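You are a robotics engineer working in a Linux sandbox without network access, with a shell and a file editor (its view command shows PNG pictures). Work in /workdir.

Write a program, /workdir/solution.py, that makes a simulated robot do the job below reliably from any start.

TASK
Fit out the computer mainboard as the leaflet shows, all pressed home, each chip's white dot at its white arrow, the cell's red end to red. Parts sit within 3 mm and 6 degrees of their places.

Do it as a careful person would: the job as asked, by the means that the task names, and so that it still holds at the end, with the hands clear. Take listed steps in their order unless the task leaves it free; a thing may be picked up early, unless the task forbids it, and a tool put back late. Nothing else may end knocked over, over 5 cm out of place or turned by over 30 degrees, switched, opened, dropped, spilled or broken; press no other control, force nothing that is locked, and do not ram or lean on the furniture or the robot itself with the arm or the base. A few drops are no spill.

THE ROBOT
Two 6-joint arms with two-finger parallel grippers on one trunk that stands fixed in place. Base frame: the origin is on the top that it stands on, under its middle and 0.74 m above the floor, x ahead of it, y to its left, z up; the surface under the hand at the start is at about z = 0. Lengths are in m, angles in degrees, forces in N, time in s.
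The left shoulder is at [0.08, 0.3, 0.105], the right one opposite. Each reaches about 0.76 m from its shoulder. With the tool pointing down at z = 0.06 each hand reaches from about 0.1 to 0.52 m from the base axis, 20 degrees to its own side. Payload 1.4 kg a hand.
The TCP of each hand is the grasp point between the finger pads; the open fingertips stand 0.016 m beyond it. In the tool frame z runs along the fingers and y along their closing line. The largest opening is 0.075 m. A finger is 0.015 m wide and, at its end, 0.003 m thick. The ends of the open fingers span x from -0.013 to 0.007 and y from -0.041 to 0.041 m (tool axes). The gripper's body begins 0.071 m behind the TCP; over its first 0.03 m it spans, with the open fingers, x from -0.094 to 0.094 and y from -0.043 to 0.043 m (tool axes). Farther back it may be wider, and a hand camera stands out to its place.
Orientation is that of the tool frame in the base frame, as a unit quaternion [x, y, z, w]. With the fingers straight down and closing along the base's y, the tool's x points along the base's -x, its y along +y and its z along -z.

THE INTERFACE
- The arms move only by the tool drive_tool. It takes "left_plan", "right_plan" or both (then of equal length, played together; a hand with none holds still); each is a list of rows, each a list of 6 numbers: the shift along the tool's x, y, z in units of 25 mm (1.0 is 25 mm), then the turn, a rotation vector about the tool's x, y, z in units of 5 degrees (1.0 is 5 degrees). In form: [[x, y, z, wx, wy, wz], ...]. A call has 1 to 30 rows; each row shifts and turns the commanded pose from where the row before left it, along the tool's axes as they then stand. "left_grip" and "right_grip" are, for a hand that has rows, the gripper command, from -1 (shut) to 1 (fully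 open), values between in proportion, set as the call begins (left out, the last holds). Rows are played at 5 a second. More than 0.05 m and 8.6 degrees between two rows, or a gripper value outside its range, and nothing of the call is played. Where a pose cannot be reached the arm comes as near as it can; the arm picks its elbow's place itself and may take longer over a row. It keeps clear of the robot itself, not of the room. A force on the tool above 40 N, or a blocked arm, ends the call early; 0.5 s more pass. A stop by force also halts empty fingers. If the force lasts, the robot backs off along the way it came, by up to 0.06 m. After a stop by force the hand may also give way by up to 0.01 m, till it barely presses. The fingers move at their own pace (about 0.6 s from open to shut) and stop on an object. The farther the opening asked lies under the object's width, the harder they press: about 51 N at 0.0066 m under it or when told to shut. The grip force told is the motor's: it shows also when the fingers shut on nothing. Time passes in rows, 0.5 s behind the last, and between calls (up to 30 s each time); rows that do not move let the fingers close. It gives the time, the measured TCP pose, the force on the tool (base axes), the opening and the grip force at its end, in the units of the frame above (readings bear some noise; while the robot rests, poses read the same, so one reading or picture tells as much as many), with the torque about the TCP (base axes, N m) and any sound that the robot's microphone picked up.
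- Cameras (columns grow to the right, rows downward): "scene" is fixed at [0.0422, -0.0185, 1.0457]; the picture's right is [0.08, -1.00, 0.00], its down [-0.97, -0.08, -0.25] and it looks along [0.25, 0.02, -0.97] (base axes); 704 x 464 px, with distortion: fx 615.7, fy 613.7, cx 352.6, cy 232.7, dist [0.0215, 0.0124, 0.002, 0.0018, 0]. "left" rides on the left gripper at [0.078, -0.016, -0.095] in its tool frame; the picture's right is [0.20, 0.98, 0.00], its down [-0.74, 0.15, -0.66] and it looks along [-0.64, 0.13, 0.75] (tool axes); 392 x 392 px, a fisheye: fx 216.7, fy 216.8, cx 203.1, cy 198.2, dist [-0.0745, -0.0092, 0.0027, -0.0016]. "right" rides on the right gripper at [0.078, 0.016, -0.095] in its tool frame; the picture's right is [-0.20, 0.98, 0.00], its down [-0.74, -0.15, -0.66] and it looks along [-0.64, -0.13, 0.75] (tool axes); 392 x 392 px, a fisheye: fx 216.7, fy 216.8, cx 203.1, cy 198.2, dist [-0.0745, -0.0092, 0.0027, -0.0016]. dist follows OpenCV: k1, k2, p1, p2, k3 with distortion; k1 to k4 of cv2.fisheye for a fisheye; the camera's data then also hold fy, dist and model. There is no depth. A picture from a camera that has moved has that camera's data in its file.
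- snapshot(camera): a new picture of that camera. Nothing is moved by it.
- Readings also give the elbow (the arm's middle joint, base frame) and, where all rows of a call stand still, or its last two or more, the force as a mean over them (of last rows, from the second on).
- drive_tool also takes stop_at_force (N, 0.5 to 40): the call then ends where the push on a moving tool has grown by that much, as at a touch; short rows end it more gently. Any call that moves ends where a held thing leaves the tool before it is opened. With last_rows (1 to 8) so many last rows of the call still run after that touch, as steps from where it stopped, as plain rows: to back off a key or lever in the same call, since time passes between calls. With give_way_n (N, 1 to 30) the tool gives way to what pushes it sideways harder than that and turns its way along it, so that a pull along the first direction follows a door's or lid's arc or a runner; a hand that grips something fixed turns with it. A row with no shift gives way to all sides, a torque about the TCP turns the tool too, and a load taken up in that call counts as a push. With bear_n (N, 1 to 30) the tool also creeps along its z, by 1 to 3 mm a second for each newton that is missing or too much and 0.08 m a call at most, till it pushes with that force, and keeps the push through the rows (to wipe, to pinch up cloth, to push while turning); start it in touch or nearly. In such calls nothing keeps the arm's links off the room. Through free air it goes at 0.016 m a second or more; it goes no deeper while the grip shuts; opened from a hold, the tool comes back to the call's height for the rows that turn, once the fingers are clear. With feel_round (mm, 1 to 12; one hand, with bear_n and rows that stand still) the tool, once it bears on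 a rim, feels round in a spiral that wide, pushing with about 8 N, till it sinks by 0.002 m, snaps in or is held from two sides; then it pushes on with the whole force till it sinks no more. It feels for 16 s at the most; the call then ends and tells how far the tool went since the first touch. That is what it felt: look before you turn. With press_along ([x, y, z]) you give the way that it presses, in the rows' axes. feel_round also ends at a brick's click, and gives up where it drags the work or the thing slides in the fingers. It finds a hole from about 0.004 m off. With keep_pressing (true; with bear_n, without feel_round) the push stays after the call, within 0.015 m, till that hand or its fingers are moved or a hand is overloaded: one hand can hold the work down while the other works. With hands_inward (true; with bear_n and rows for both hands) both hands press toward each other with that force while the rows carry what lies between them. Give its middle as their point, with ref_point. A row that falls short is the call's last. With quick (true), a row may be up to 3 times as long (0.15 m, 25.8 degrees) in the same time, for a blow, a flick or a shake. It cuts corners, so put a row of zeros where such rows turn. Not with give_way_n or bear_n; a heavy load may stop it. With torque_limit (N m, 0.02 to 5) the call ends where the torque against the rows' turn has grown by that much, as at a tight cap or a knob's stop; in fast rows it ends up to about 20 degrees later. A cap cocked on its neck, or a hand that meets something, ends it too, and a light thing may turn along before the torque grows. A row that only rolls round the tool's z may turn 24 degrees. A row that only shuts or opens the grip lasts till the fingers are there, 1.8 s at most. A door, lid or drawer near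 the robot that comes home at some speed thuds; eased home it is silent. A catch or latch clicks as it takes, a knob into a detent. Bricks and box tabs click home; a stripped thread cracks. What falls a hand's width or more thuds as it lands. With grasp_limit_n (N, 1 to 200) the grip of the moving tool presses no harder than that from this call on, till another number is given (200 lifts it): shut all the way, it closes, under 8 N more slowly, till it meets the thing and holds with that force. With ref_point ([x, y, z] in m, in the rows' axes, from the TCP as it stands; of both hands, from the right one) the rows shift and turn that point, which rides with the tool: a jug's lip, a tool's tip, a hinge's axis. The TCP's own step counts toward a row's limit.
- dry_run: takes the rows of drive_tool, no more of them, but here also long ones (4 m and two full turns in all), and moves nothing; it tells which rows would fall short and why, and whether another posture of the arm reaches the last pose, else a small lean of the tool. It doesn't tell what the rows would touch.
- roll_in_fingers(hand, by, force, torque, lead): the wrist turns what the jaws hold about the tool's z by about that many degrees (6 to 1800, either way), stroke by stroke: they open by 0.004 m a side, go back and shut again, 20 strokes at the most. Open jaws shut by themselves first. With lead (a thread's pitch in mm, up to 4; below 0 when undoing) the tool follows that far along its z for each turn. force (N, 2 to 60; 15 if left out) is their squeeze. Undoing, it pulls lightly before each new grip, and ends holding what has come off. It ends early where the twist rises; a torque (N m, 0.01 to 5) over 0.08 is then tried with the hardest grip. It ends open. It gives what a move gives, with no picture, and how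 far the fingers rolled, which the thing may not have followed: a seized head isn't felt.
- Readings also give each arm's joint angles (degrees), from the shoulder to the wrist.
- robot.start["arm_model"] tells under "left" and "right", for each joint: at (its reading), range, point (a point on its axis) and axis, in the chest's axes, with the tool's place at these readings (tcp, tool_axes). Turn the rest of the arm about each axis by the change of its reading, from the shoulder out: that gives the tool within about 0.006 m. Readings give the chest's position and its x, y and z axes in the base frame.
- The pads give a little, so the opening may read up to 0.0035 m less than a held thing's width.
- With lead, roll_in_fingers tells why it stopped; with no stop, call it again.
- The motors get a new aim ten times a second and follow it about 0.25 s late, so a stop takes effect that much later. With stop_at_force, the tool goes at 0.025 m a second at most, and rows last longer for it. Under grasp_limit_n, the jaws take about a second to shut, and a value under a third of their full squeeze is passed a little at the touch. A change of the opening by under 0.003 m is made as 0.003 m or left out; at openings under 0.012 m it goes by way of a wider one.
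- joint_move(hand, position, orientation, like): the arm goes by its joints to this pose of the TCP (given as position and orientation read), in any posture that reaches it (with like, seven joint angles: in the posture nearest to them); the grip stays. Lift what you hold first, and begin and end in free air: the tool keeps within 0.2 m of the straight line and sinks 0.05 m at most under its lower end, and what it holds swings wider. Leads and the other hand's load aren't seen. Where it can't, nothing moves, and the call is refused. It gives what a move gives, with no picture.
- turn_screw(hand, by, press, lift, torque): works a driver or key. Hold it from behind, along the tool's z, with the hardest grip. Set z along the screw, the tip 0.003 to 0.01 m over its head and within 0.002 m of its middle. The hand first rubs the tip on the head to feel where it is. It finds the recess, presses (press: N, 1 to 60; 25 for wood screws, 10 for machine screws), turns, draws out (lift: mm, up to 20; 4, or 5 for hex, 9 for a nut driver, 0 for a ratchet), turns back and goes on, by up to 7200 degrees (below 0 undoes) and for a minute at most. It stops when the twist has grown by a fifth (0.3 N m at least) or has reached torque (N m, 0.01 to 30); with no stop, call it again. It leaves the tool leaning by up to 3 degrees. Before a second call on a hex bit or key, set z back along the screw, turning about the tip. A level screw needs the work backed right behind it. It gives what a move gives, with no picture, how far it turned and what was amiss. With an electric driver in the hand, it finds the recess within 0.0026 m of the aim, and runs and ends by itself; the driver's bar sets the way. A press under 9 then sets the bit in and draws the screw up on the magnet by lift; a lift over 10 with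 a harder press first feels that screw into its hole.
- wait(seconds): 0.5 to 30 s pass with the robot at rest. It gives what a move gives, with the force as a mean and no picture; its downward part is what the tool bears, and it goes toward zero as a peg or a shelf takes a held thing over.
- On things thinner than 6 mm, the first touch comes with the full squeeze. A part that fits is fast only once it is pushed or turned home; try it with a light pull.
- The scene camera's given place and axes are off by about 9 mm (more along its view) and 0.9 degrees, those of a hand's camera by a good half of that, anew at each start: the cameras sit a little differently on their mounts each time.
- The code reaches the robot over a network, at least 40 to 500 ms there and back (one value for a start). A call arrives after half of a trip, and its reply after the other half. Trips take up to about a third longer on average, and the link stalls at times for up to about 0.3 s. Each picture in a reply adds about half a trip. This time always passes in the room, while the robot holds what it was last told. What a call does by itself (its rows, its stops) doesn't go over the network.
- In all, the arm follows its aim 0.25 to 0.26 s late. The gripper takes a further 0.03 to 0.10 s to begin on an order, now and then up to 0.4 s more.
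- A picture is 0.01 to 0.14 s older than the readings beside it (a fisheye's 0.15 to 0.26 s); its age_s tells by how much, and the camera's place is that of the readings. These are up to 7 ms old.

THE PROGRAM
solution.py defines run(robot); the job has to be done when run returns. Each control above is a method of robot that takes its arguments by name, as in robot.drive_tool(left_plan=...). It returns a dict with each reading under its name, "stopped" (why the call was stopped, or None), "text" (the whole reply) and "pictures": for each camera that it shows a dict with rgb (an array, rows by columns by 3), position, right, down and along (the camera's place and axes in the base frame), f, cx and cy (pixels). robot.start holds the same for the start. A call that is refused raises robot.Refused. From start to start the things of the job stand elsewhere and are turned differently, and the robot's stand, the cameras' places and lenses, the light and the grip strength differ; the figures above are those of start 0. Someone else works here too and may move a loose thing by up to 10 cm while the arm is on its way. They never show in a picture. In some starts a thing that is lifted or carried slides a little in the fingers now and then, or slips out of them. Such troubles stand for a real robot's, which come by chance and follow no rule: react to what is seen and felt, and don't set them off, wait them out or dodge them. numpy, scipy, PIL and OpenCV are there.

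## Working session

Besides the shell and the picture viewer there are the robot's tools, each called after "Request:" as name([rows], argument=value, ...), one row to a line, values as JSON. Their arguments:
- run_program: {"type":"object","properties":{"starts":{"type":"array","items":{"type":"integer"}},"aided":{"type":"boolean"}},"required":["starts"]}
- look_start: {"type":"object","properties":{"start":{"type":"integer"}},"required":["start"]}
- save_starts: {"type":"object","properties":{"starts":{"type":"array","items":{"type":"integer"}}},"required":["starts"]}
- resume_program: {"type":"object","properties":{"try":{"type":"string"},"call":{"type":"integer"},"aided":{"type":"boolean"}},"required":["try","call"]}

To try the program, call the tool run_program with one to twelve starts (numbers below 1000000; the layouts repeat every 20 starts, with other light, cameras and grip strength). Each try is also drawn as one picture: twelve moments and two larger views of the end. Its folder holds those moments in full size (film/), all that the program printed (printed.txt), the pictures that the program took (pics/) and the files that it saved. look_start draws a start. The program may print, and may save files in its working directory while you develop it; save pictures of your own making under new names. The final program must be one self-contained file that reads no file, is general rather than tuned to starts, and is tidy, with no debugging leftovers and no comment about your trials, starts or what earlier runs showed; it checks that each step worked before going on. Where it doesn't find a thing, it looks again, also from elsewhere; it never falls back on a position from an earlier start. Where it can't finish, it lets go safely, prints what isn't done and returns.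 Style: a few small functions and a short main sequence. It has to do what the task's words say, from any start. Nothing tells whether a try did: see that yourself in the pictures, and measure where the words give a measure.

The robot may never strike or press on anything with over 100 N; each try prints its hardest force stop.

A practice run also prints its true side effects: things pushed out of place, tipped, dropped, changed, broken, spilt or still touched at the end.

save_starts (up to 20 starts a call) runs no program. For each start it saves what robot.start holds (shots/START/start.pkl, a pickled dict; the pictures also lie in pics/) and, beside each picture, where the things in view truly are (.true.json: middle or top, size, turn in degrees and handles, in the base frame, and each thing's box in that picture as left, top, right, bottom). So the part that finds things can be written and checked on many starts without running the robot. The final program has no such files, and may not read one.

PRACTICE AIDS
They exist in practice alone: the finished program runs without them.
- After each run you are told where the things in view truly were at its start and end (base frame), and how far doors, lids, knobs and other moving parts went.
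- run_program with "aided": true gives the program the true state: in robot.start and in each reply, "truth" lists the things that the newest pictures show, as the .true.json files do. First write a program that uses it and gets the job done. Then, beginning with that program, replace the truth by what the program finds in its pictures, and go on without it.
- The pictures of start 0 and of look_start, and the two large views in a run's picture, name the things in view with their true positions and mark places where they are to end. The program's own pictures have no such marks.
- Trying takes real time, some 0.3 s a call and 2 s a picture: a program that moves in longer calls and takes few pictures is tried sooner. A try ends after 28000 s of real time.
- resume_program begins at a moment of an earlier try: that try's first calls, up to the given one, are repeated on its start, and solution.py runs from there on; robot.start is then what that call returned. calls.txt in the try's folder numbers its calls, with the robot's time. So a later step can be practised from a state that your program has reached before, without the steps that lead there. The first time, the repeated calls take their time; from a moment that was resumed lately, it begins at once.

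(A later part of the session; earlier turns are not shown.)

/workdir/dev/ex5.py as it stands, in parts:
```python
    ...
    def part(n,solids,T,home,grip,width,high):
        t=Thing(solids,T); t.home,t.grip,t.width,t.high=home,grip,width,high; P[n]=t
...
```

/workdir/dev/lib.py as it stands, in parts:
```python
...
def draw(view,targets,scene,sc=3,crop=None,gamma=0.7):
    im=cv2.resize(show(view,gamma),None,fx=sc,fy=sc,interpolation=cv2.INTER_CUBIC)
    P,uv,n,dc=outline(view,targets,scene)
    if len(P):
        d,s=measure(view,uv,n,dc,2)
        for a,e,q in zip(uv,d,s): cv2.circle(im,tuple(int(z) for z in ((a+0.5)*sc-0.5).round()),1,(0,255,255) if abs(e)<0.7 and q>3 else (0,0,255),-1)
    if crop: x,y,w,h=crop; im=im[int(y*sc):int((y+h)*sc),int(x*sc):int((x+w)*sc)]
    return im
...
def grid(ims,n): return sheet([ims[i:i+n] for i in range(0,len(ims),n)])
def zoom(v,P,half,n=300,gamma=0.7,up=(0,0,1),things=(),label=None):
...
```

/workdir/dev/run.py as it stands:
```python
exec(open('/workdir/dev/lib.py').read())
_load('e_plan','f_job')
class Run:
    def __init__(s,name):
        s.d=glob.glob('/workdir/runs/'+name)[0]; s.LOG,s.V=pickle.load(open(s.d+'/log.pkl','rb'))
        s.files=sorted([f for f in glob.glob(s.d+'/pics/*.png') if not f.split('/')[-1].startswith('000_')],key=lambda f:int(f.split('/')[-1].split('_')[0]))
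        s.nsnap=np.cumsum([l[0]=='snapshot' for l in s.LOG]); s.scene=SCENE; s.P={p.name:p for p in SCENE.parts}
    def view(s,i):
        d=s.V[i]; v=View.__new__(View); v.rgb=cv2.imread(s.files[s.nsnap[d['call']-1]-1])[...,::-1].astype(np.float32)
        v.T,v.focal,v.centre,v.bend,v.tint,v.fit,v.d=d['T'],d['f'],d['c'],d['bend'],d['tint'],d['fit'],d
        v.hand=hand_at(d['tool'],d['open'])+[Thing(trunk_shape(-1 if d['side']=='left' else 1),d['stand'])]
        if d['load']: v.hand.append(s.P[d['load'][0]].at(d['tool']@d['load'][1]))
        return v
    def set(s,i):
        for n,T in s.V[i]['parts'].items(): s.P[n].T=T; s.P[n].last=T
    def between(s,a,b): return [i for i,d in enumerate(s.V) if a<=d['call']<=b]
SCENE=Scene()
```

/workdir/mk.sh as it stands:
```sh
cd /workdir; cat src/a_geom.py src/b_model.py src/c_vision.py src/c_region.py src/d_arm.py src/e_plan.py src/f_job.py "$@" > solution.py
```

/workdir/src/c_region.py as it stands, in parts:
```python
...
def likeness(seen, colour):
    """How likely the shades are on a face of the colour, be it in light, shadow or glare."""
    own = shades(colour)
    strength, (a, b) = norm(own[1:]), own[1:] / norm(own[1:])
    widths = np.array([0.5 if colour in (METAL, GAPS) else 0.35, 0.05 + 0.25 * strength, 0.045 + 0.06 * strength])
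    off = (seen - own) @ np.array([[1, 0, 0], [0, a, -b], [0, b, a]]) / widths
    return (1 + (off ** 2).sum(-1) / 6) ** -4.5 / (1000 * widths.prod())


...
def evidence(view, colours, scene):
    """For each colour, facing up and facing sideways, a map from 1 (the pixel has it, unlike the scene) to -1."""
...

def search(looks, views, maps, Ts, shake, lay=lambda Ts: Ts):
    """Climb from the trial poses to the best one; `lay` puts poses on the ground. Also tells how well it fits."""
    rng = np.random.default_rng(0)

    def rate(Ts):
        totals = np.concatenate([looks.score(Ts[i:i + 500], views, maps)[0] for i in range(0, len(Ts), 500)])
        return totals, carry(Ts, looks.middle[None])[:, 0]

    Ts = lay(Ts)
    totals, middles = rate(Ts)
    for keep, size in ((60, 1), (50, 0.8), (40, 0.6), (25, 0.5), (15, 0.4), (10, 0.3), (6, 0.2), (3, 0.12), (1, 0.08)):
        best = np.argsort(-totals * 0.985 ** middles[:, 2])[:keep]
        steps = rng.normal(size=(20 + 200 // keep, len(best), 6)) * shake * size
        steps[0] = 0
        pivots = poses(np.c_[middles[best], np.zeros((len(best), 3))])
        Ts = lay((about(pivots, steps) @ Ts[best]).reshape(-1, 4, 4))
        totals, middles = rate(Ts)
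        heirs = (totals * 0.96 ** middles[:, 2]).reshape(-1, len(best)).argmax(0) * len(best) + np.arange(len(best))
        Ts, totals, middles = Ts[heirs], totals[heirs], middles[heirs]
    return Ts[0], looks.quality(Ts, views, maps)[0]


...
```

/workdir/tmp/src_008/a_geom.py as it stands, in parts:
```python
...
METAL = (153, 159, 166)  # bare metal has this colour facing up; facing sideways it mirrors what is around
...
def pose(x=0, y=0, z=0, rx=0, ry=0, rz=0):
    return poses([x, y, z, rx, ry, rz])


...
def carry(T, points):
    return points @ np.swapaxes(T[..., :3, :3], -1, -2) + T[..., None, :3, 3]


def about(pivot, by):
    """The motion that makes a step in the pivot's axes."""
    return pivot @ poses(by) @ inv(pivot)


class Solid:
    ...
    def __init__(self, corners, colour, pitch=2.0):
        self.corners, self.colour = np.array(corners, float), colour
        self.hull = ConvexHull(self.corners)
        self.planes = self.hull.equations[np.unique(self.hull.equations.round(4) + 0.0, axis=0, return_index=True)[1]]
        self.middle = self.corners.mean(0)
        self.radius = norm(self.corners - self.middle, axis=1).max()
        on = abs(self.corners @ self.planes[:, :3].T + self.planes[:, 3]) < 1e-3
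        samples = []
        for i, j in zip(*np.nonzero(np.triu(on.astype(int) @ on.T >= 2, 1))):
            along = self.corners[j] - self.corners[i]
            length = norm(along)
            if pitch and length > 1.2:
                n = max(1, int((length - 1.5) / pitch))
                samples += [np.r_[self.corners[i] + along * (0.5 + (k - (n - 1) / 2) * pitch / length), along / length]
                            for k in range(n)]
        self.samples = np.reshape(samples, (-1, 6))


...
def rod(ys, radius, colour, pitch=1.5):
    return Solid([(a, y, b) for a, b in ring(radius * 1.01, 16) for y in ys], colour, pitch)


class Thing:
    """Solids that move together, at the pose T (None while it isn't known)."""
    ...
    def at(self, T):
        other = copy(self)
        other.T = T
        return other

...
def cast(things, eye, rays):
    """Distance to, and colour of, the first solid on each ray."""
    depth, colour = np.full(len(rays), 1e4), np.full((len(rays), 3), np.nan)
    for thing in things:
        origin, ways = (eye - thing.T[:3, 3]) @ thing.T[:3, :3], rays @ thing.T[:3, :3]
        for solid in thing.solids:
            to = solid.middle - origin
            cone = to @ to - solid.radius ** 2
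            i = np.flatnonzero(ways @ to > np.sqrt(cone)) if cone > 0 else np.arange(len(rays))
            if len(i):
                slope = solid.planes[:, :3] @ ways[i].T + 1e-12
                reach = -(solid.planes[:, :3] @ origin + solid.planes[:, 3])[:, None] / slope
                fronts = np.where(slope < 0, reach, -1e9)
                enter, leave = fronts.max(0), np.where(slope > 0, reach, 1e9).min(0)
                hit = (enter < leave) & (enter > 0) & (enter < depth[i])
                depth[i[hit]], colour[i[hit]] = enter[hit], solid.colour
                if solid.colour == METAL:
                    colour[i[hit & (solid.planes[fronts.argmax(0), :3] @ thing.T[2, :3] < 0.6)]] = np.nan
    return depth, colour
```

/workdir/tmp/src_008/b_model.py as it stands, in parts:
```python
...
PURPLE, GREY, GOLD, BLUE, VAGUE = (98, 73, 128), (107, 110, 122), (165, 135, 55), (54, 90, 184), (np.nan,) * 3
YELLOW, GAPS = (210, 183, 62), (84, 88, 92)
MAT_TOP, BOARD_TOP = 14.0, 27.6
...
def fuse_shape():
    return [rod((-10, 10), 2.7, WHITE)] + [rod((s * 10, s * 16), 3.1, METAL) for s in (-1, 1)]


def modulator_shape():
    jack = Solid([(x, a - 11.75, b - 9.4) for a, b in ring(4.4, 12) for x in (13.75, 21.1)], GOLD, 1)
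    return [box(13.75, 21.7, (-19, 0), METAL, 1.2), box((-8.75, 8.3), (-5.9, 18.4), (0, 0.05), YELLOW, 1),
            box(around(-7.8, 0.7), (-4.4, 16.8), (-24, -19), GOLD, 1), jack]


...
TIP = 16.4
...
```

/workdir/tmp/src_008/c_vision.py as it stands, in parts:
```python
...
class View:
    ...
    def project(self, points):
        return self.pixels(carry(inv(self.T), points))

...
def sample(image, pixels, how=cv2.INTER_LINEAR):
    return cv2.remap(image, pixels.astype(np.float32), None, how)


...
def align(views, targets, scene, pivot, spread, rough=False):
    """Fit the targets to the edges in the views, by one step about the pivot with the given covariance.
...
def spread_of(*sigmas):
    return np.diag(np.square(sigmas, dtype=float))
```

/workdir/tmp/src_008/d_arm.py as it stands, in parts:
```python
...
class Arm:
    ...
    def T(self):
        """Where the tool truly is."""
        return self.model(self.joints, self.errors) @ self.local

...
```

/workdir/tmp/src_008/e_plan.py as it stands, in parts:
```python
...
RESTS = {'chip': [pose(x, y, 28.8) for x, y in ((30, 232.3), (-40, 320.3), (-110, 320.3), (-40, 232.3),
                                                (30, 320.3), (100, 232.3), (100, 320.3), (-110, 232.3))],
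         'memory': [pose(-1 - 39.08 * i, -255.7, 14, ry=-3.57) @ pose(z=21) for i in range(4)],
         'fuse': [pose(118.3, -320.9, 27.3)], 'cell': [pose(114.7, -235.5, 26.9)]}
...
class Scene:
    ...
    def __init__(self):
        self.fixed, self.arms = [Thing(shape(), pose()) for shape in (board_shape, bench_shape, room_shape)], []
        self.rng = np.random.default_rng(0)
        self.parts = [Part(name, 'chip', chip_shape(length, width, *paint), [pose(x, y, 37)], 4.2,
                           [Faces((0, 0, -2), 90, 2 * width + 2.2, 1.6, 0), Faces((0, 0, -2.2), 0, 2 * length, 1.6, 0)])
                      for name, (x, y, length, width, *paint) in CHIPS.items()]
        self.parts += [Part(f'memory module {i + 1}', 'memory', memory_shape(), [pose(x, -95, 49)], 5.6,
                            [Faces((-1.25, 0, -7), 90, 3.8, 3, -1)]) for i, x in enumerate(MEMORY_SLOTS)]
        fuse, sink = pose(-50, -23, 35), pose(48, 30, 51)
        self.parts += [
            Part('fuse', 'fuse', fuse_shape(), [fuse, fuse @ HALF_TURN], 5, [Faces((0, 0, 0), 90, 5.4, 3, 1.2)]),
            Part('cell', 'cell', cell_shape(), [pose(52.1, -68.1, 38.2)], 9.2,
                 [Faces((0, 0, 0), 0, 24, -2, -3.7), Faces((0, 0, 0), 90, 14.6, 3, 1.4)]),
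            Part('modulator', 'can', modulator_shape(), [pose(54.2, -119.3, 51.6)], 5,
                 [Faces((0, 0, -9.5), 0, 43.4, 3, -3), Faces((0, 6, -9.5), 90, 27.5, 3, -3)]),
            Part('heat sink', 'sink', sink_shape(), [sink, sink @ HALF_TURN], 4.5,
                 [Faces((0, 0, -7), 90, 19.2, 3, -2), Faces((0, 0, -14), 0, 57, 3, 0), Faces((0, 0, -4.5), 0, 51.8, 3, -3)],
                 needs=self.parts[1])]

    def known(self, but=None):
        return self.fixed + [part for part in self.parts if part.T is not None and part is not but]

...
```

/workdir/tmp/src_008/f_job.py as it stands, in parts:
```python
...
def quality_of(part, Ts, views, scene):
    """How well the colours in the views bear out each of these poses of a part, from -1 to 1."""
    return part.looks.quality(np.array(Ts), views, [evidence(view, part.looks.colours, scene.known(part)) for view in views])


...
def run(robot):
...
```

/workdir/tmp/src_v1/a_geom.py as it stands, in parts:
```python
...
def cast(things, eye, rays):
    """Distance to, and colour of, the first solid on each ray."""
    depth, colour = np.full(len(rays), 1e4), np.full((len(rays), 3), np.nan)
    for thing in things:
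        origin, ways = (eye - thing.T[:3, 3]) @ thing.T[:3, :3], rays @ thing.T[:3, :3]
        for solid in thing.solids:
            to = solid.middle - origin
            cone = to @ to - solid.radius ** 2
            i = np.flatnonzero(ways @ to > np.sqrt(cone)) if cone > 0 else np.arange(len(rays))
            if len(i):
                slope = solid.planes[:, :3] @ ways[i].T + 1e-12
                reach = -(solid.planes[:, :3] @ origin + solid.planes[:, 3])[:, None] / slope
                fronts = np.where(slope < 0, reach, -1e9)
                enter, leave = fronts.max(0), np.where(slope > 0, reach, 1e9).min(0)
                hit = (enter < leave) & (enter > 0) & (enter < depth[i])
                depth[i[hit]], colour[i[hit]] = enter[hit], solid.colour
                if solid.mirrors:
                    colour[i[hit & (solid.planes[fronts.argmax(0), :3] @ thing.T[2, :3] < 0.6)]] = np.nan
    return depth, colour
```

```bash
cd /workdir && cat > tmp/t1.py <<'E'
exec(open('/workdir/dev/run.py').read())
ims=[]
for name in ('008_start4','008_start9'):
    R=Run(name); ids=[i for i,d in enumerate(R.V[:20]) if d['tag']=='survey' and d['side']=='right'][-6:]
    V=[R.view(i) for i in ids]; R.set(ids[0])
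    for p in SCENE.parts:
        if p.kind=='memory': p.T=None
    rests=np.array(RESTS['memory']); p=R.P['memory module 1']
    print([ (float(quality_of(p,[rests[2]],[v],SCENE)[0].round(2))) for v in V],p.looks.colours)
    for v in V[:2]+V[3:4]:
        m=evidence(v,p.looks.colours,SCENE.known()); c=rests[2][:3,3]-[0,0,10]
        ims.append(zoom(v,c,55,400,things=[p.at(rests[2])]))
        for k in (0,1):
            w=copy(v); w.rgb=np.dstack([np.nan_to_num(m[k,1])*127+127]*3).astype(np.float32); ims.append(zoom(w,c,55,400,gamma=1,things=[p.at(rests[2])]))
cv2.imwrite('tmp/m.png',grid([im[100:300] for im in ims],3))
E
python tmp/t1.py
```

```text
[0.06, 0.07, 0.06, -0.14, 0.0, 0.0] [(42, 44, 48), (42, 96, 63)]
[0.0, 0.02, -0.09, -0.13, -0.19, 0.0] [(42, 44, 48), (42, 96, 63)]
```

View /workdir/tmp/m.png

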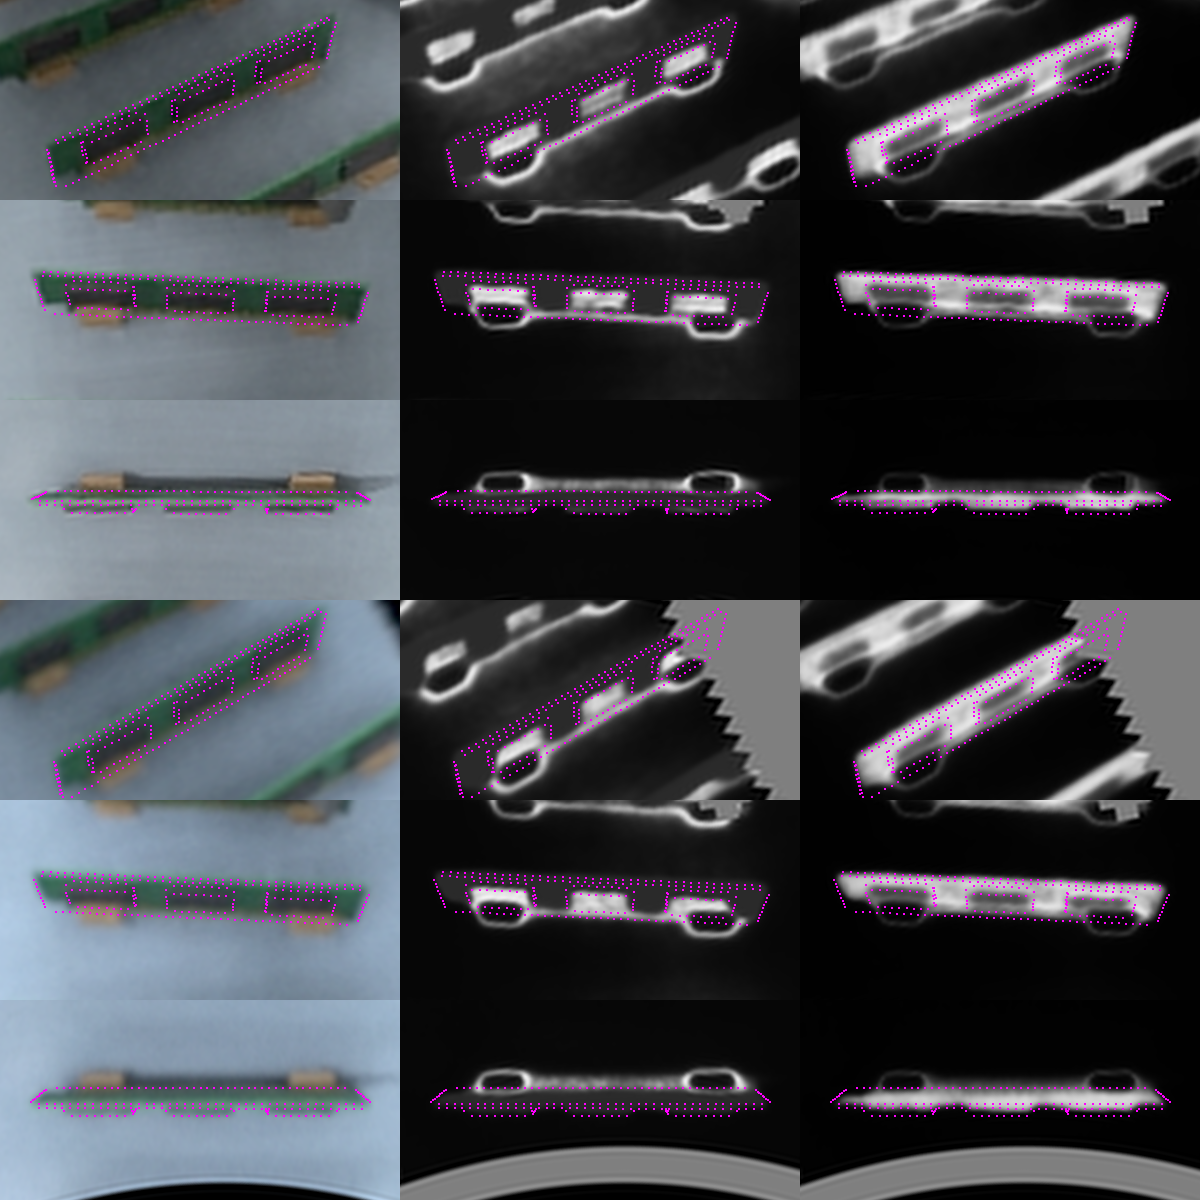

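```bash
cd /workdir && cp tmp/src_v1/c_region.py src/ && python - <<'E'
s=open('src/a_geom.py').read()
s=s.replace("self.corners, self.colour = np.array(corners, float), colour\n","self.corners, self.colour, self.mirrors = np.array(corners, float), colour, colour == METAL\n")
s=s.replace("if solid.colour == METAL:","if solid.mirrors:")
open('src/a_geom.py','w').write(s)
s=open('src/b_model.py').read()
s=s.replace("YELLOW, GAPS = (210, 183, 62), (84, 88, 92)","YELLOW, GAPS, CAPS = (210, 183, 62), (84, 88, 92), (140, 143, 145)")
s=s.replace("rod((s * 10, s * 16), 3.1, METAL)","rod((s * 10, s * 16), 3.1, CAPS)")
open('src/b_model.py','w').write(s)
s=open('src/c_region.py').read()
s=s.replace("colour in (METAL, GAPS) else","colour in (METAL, GAPS, CAPS) else")
s=s.replace('''def search(looks''','''def repainted(part, view):
    """A held part in the colours that the view shows on it, shaded and mirroring as it is under the hand."""
    looks, eye = part.looks, view.T[:3, 3]
    points = carry(part.T, looks.points)
    distances = norm(points - eye, axis=1)
    depth, colour = cast([part] + view.hand, eye, (points - eye) / distances[:, None])
    seen, shown = sample(view.rgb, view.project(points)[None])[0], (depth > distances - 0.3) & ~np.isnan(colour[:, 0])
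    solids = [copy(solid) for solid in part.solids]
    for solid in solids:
        own = shown & (colour == solid.colour).all(1)
        if own.sum() > 5:
            solid.colour = tuple(np.median(seen[own], 0).tolist())
    return Thing(solids, part.T)


def search(looks''')
open('src/c_region.py','w').write(s)
E
cat > tmp/t1.py <<'E'
exec(open('/workdir/dev/run.py').read())
ims=[]
for name in ('008_start2','008_start4','008_start9'):
    R=Run(name); cnt={}
    for i,d in enumerate(R.V):
        if not d['load']: continue
        n=d['load'][0]; cnt[n]=cnt.get(n,0)+1
        if cnt[n]>(2 if n in('fuse','modulator','cell','heat sink') else 1): continue
        if n=='fuse' and cnt[n]>1: continue
        R.set(i); v=R.view(i); *v.hand,load=v.hand; pads=d['tool']@pose(z=TIP-4); out=''
        for L in (load,repainted(load,v)):
            r=[align([v],[L],SCENE.known()+[L],pads,sp,rough) for sp,rough in ((spread_of(0.7, 0.4, 0.6, 0.4, 1.2, 0.5), False), (spread_of(3, 0.4, 2, 0.4, 6, 0.5), True))]
            out+=' | '+' '.join('%.2f/%-3d(%4.1f %4.1f %4.1f %4.1f)'%(a[2],a[3],a[0][0],a[0][1],a[0][2],a[0][4]) for a in r)
        print(name[-1],'%-9s'%n[:9],out)
        if n in('fuse','modulator','heat sink','cell') and cnt[n]==1:
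            L=L.at(about(pads,r[0][0])@L.T); ims.append(cv2.resize(draw(v,[L],SCENE.known()+[L],4,(120,90,160,160)),(460,460)))
cv2.imwrite('tmp/m.png',grid(ims,4))
E
python tmp/t1.py
```

```text
cp: cannot stat 'tmp/src_v1/c_region.py': No such file or directory
Traceback (most recent call last):
  File "/workdir/tmp/t1.py", line 11, in <module>
    for L in (load,repainted(load,v)):
                   ^^^^^^^^^
NameError: name 'repainted' is not defined
```

View /workdir/tmp/m.png

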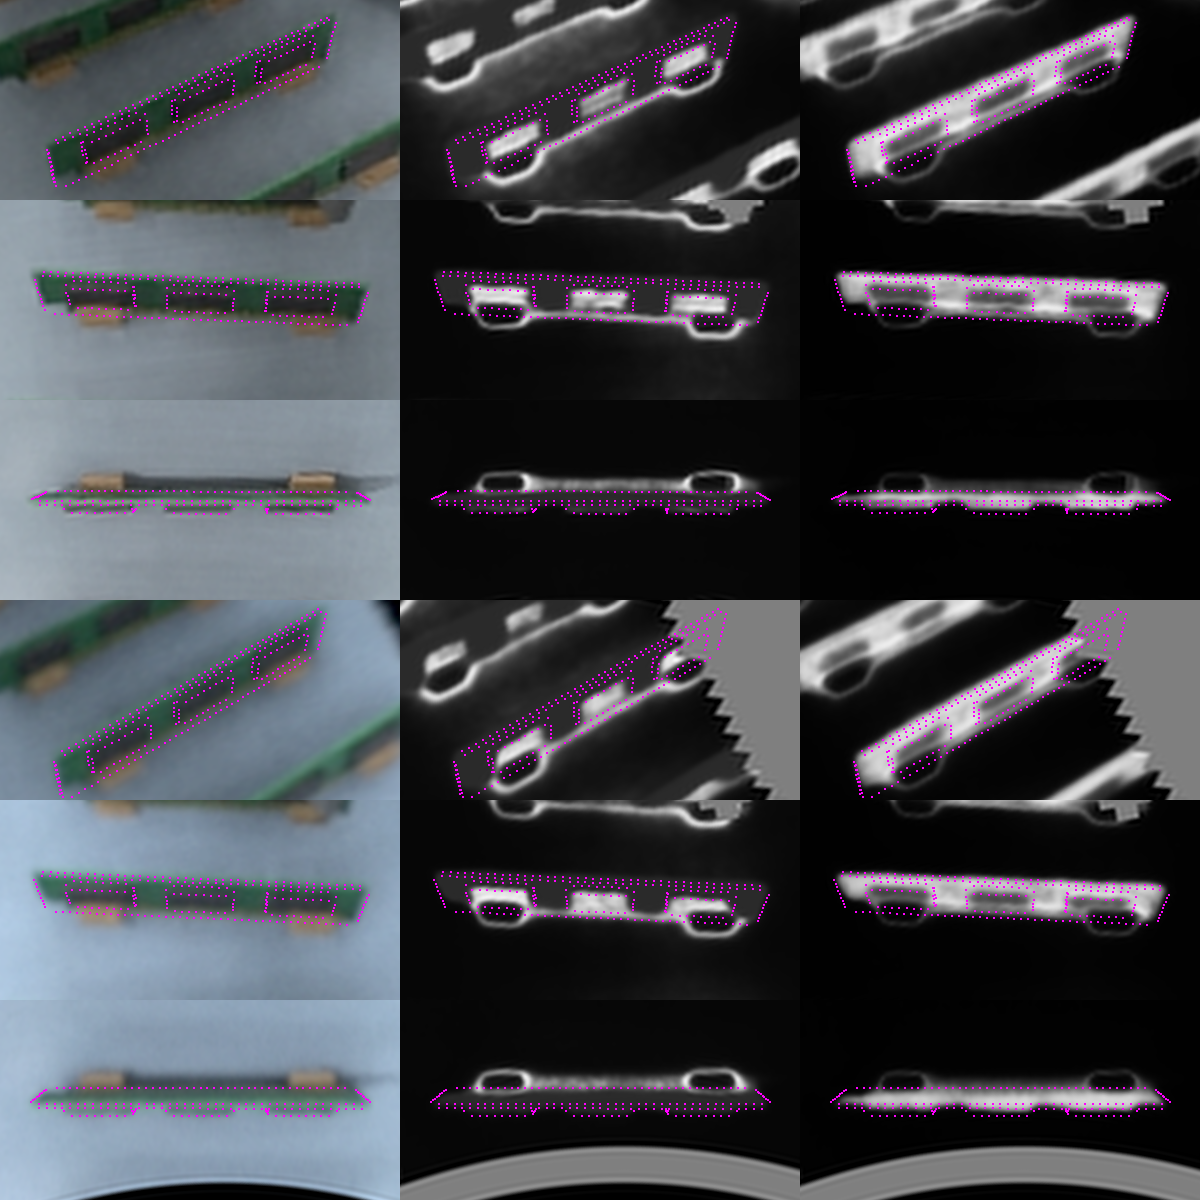

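```bash
cd /workdir && ls -la tmp/src_v1 tmp/src_v1/* | head -30; which git
```

```text
-rw-r--r-- 1 agent agent 4760 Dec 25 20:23 tmp/src_v1/a_geom.py
-rw-r--r-- 1 agent agent 5195 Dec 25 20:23 tmp/src_v1/b_model.py
-rw-r--r-- 1 agent agent 7721 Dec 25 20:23 tmp/src_v1/c_vision.py
-rw-r--r-- 1 agent agent 9219 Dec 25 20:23 tmp/src_v1/d_arm.py

tmp/src_v1:
total 48
drwxr-xr-x 3 agent agent 4096 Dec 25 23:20 .
drwxr-xr-x 5 agent agent 4096 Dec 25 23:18 ..
-rw-r--r-- 1 agent agent 4760 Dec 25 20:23 a_geom.py
-rw-r--r-- 1 agent agent 5195 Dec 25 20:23 b_model.py
-rw-r--r-- 1 agent agent 7721 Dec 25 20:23 c_vision.py
-rw-r--r-- 1 agent agent 9219 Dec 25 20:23 d_arm.py
drwxr-xr-x 2 agent agent 4096 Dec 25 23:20 src

tmp/src_v1/src:
total 84
drwxr-xr-x 2 agent agent  4096 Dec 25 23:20 .
drwxr-xr-x 3 agent agent  4096 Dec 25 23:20 ..
-rw-r--r-- 1 agent agent  7336 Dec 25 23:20 a_geom.py
-rw-r--r-- 1 agent agent  6722 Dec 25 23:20 b_model.py
-rw-r--r-- 1 agent agent  8952 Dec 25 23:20 c_region.py
-rw-r--r-- 1 agent agent  7766 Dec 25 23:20 c_vision.py
-rw-r--r-- 1 agent agent 12817 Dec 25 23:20 d_arm.py
-rw-r--r-- 1 agent agent  9414 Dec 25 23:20 e_plan.py
-rw-r--r-- 1 agent agent 11928 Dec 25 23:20 f_job.pywhich: no git in (/usr/local/sbin:/usr/local/bin:/usr/sbin:/usr/bin:/sbin:/bin)
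```

```bash
cd /workdir && mv tmp/src_v1/src tmp/src_008 && cp tmp/src_008/c_region.py src/ && python - <<'E'
s=open('src/a_geom.py').read()
s=s.replace("self.corners, self.colour = np.array(corners, float), colour\n","self.corners, self.colour, self.mirrors = np.array(corners, float), colour, colour == METAL\n")
s=s.replace("if solid.colour == METAL:","if solid.mirrors:")
open('src/a_geom.py','w').write(s)
s=open('src/b_model.py').read()
s=s.replace("YELLOW, GAPS = (210, 183, 62), (84, 88, 92)","YELLOW, GAPS, CAPS = (210, 183, 62), (84, 88, 92), (140, 143, 145)")
s=s.replace("rod((s * 10, s * 16), 3.1, METAL)","rod((s * 10, s * 16), 3.1, CAPS)")
open('src/b_model.py','w').write(s)
s=open('src/c_region.py').read()
s=s.replace("colour in (METAL, GAPS) else","colour in (METAL, GAPS, CAPS) else")
s=s.replace('''def search(looks''','''def repainted(part, view):
    """A held part in the colours that the view shows on it, shaded and mirroring as it is under the hand."""
    looks, eye = part.looks, view.T[:3, 3]
    points = carry(part.T, looks.points)
    distances = norm(points - eye, axis=1)
    depth, colour = cast([part] + view.hand, eye, (points - eye) / distances[:, None])
    seen, shown = sample(view.rgb, view.project(points)[None])[0], (depth > distances - 0.3) & ~np.isnan(colour[:, 0])
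    solids = [copy(solid) for solid in part.solids]
    for solid in solids:
        own = shown & (colour == solid.colour).all(1)
        if own.sum() > 5:
            solid.colour = tuple(np.median(seen[own], 0).tolist())
    return Thing(solids, part.T)


def search(looks''')
open('src/c_region.py','w').write(s)
E
python tmp/t1.py
```

```text
2 processor  | 0.51/56 (-0.0  0.1  0.0  0.0) 0.50/55 (-0.0  0.1  0.1  0.2) | 0.68/75 (-0.1  0.1 -0.2 -0.4) 0.67/74 (-0.0  0.1 -0.4 -1.1)
2 video chi  | 0.97/99 (-0.4  0.1 -0.1  0.2) 0.96/99 (-0.8  0.2  0.4 -0.1) | 0.93/93 (-0.4  0.0 -0.1  0.2) 0.96/98 (-0.7  0.1  0.3 -0.0)
2 clock cry  | 0.86/24 ( 0.1 -0.1  0.1  0.1) 0.79/19 ( 2.8  0.0  0.8  0.2) | 0.76/16 ( 0.0  0.2 -0.1 -0.0) 0.88/14 ( 2.8  0.0  0.8  0.6)
2 system ch  | 0.69/45 (-0.3  0.1 -0.1  0.4) 0.67/34 (-0.3  0.2 -0.2  0.8) | 0.68/38 (-0.3  0.2 -0.1  0.4) 0.73/36 (-0.3  0.2 -0.7 -1.9)
2 letters c  | 0.45/29 ( 0.2  0.1  0.0  0.1) 0.45/29 ( 0.4  0.1 -0.3  1.6) | 0.52/33 ( 0.1  0.1  0.0  0.1) 0.52/33 ( 0.3  0.1 -0.3  0.7)
2 sound chi  | 1.00/25 ( 0.5  0.1  0.2  0.1) 1.00/25 ( 0.8  0.1 -0.1  0.2) | 0.86/25 ( 0.5  0.1  0.2  0.1) 0.87/26 ( 0.8  0.1 -0.0  0.3)
2 right por  | 0.80/40 (-0.9 -0.1 -0.4 -0.4) 0.80/40 (-1.0 -0.0 -0.2 -1.1) | 0.73/38 (-0.9 -0.1 -0.4 -0.4) 0.51/27 ( 4.8 -0.0  1.4  3.4)
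2 left port  | 0.94/16 ( 0.1  0.1 -0.0  0.0) 0.94/16 ( 0.2  0.1 -0.2  0.4) | 0.94/16 ( 0.1  0.1 -0.0  0.0) 0.94/16 ( 0.2  0.1 -0.2  0.4)
2 fuse       | 0.46/26 ( 0.4 -0.1  0.2  0.0) 0.47/28 ( 6.3 -0.2  0.7 -1.5) | 0.68/21 ( 0.3 -0.1  0.1 -0.1) 0.62/20 ( 0.8 -0.1 -0.1 -0.1)
2 cell       | 0.75/33 (-0.7 -0.1 -0.4 -0.3) 0.75/33 (-0.8 -0.1 -0.4 -0.5) | 0.57/23 ( 0.0 -0.1 -0.0  0.0) 0.57/23 ( 0.2 -0.1 -0.3  0.1)
2 cell       | 0.79/33 (-0.1 -0.0 -0.1 -0.0) 0.79/33 (-0.1 -0.0  0.0 -0.2) | 0.46/19 ( 0.5 -0.0  0.2  0.2) 0.49/20 ( 0.9 -0.0  0.2  0.5)
2 modulator  | 0.09/20 (-0.0 -0.1 -0.0  0.0) 0.10/22 (-1.9 -0.1 -0.3 -0.7) | 0.83/153(-0.8 -0.3 -0.3 -0.3) 0.92/171(-1.8 -0.4  0.6 -1.8)
2 modulator  | 0.08/19 (-0.0 -0.1 -0.1  0.0) 0.10/22 (-2.0 -0.1 -0.6 -1.7) | 0.83/154(-0.8 -0.3 -0.3 -0.3) 0.92/171(-1.8 -0.4  0.6 -1.8)
4 processor  | 0.85/106(-0.9  0.1 -0.4  0.1) 0.83/104(-1.2  0.1 -0.4  0.6) | 1.00/25 (-0.5 -0.0 -0.4 -0.6) 1.00/25 (-1.0  0.0 -0.4  0.3)
4 video chi  | 0.97/100(-0.5  0.0 -0.2 -0.1) 0.97/100(-0.8  0.1  0.2 -0.6) | 0.96/103(-0.5  0.0 -0.2  0.1) 0.96/103(-0.8  0.1  0.2 -0.1)
4 clock cry  | 0.61/19 ( 0.1 -0.0  0.0 -0.0) 0.61/19 ( 0.1 -0.0  0.1 -0.1) | 0.64/16 ( 0.1  0.0  0.1  0.0) 0.64/16 ( 0.2  0.0  0.1  1.0)
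4 system ch  | 0.49/24 (-0.5  0.1 -0.3 -0.0) 0.47/23 (-0.6  0.1 -0.3  0.1) | 1.00/17 (-0.3  0.1 -0.2 -0.2) 1.00/17 (-0.6  0.1 -0.3  0.2)
4 letters c  | 0.70/40 (-0.1  0.1 -0.0  0.2) 0.70/40 (-0.0  0.1  0.0  0.9) | 0.73/30 (-0.0  0.1 -0.1 -0.1) 0.76/31 ( 0.0  0.1 -0.5 -1.5)
4 sound chi  | 1.00/21 (-0.2  0.1 -0.1  0.1) 1.00/21 (-0.2  0.1 -0.2 -0.3) | 0.72/21 (-0.2  0.1 -0.1 -0.0) 0.72/21 (-0.2  0.1 -0.3 -0.6)
4 right por  | 1.00/25 (-0.1 -0.0 -0.1 -0.2) 1.00/25 (-0.2  0.0  0.0 -0.5) | 1.00/25 (-0.1 -0.0 -0.1 -0.2) 1.00/25 (-0.2  0.0  0.0 -0.5)
4 left port  | 1.00/17 (-0.5  0.1 -0.2  0.3) 1.00/17 (-0.4  0.1 -0.3  1.2) | 1.00/17 (-0.5  0.1 -0.2  0.3) 1.00/17 (-0.4  0.1 -0.3  1.2)
4 fuse       | 0.48/22 ( 0.1  0.1  0.1 -0.1) 0.48/22 (-0.2  0.1  0.3 -1.3) | 0.21/8  ( 0.0  0.1  0.0  0.0) 0.24/7  (-1.8  0.1 -0.3  1.4)
4 cell       | 0.58/26 (-0.3  0.1 -0.1 -0.1) 0.62/28 (-0.5  0.1  0.2 -0.4) | 0.57/25 (-0.2  0.1 -0.1 -0.1) 0.58/25 (-0.4  0.0  0.1 -0.2)
4 cell       | 0.78/36 (-0.7 -0.0 -0.4 -0.2) 0.78/36 (-0.8 -0.0 -0.6 -0.1) | 0.64/30 (-0.7 -0.0 -0.5 -0.2) 0.64/30 (-0.8 -0.0 -0.6 -0.1)
4 modulator  | 0.33/68 ( 0.3  0.1  0.2  0.0) 0.39/79 (-0.5  0.1  1.2 -2.0) | 0.93/166( 0.1  0.0  0.4 -0.3) 0.95/170(-1.3 -0.2  1.9 -1.1)
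4 modulator  | 0.29/58 (-0.0  0.1  0.1 -0.1) 0.25/50 ( 3.5  0.1  0.9  2.7) | 0.90/161(-0.2 -0.1  0.1 -0.3) 0.95/170(-1.6 -0.3  1.7 -1.1)
4 heat sink  | 0.81/258( 0.1 -0.0  0.2  0.1) 0.82/261( 0.8 -0.1  0.2  0.0) | 0.82/264( 0.1 -0.0  0.1  0.1) 0.82/265( 0.8 -0.1  0.2  0.0)
4 heat sink  | 0.80/252( 0.0 -0.0  0.0  0.0) 0.80/253( 0.1 -0.0  0.0  0.0) | 0.80/257(-0.0 -0.0  0.0 -0.0) 0.80/256( 0.0 -0.0  0.0 -0.0)
9 processor  | 0.89/97 (-1.2 -0.1 -0.5  0.1) 0.89/99 (-1.7  0.0 -0.0  0.5) | 0.35/36 (-0.8 -0.0 -0.5 -0.3) 0.39/40 (-1.2  0.0 -0.4  0.3)
9 video chi  | 0.99/96 (-0.1 -0.1  0.1  0.1) 0.99/96 (-0.5  0.0  0.6 -0.3) | 0.99/96 (-0.1 -0.1  0.1  0.1) 0.99/96 (-0.5  0.0  0.6 -0.2)
9 clock cry  | 0.68/21 ( 0.1 -0.0  0.1 -0.1) 0.72/21 ( 0.1 -0.0  0.1 -0.5) | 1.00/16 ( 0.1 -0.0  0.1 -0.0) 1.00/16 ( 0.1 -0.0  0.1 -0.2)
9 system ch  | 0.52/29 (-0.1  0.1 -0.1 -0.0) 0.50/28 (-0.1  0.1 -0.3  0.2) | 0.40/19 (-0.1  0.1 -0.1 -0.1) 0.44/21 ( 0.1  0.1 -0.3 -0.2)
9 letters c  | 0.60/33 (-0.5 -0.0 -0.1  0.1) 0.60/33 (-0.8  0.0  0.3 -0.1) | 0.64/35 (-0.5 -0.0 -0.2  0.0) 0.65/36 (-0.8  0.0  0.2 -0.3)
9 sound chi  | 0.83/20 ( 0.0 -0.0  0.0 -0.1) 0.91/20 (-0.0 -0.0  0.1 -0.2) | 0.83/20 ( 0.0 -0.0  0.0 -0.1) 0.91/20 (-0.0 -0.0  0.1 -0.2)
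9 right por  | 1.00/23 (-0.0 -0.0  0.0  0.1) 1.00/23 (-0.0 -0.0  0.1  0.1) | 1.00/23 (-0.0 -0.0  0.0  0.1) 1.00/23 (-0.0 -0.0  0.1  0.1)
9 left port  | 0.95/20 (-0.2  0.0 -0.1  0.0) 0.95/20 (-0.2  0.0 -0.3 -0.1) | 0.95/20 (-0.2  0.0 -0.1  0.0) 0.95/20 (-0.2  0.0 -0.2 -0.1)
9 fuse       | 0.37/14 (-0.6  0.1 -0.2  0.1) 0.31/11 ( 4.6 -0.1  0.8 -1.9) | 0.55/18 (-0.6  0.0 -0.2  0.2) 0.55/18 (-0.8  0.0 -0.2 -0.4)
9 cell       | 0.53/23 (-0.9 -0.0 -0.4 -0.4) 0.50/21 (-1.6 -0.1 -1.1 -0.4) | 0.48/20 (-0.9 -0.1 -0.4 -0.4) 0.58/25 (-1.9 -0.1 -1.0 -0.7)
9 cell       | 0.61/27 (-0.0 -0.1 -0.0 -0.0) 0.66/29 (-0.1 -0.1  0.2 -0.5) | 0.52/22 (-0.1 -0.1 -0.1 -0.0) 0.44/19 (-1.8 -0.0 -0.9 -0.7)
9 modulator  | 0.10/21 (-0.2  0.1 -0.1  0.1) 0.19/38 ( 4.5  0.1  0.3  6.1) | 0.82/153(-0.3 -0.3 -0.0 -0.4) 0.93/174(-1.1 -0.4  0.8 -1.9)
9 modulator  | 0.10/20 (-0.2  0.2 -0.1  0.1) 0.10/21 (-0.7  0.2  0.2 -1.1) | 0.82/154(-0.3 -0.3 -0.0 -0.4) 0.93/174(-1.0 -0.4  0.7 -1.5)
9 heat sink  | 0.88/294( 0.6  0.2 -0.0  0.5) 0.90/305( 3.7  0.1 -0.5  1.5) | 0.87/293( 0.6  0.2  0.0  0.5) 0.90/307( 3.7  0.1 -0.5  1.5)
9 heat sink  | 0.92/309( 0.1 -0.0 -0.1  0.3) 0.93/316( 0.4 -0.1 -0.3  1.4) | 0.92/309( 0.1 -0.0 -0.2  0.3) 0.92/313( 0.4 -0.1 -0.3  1.4)
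```

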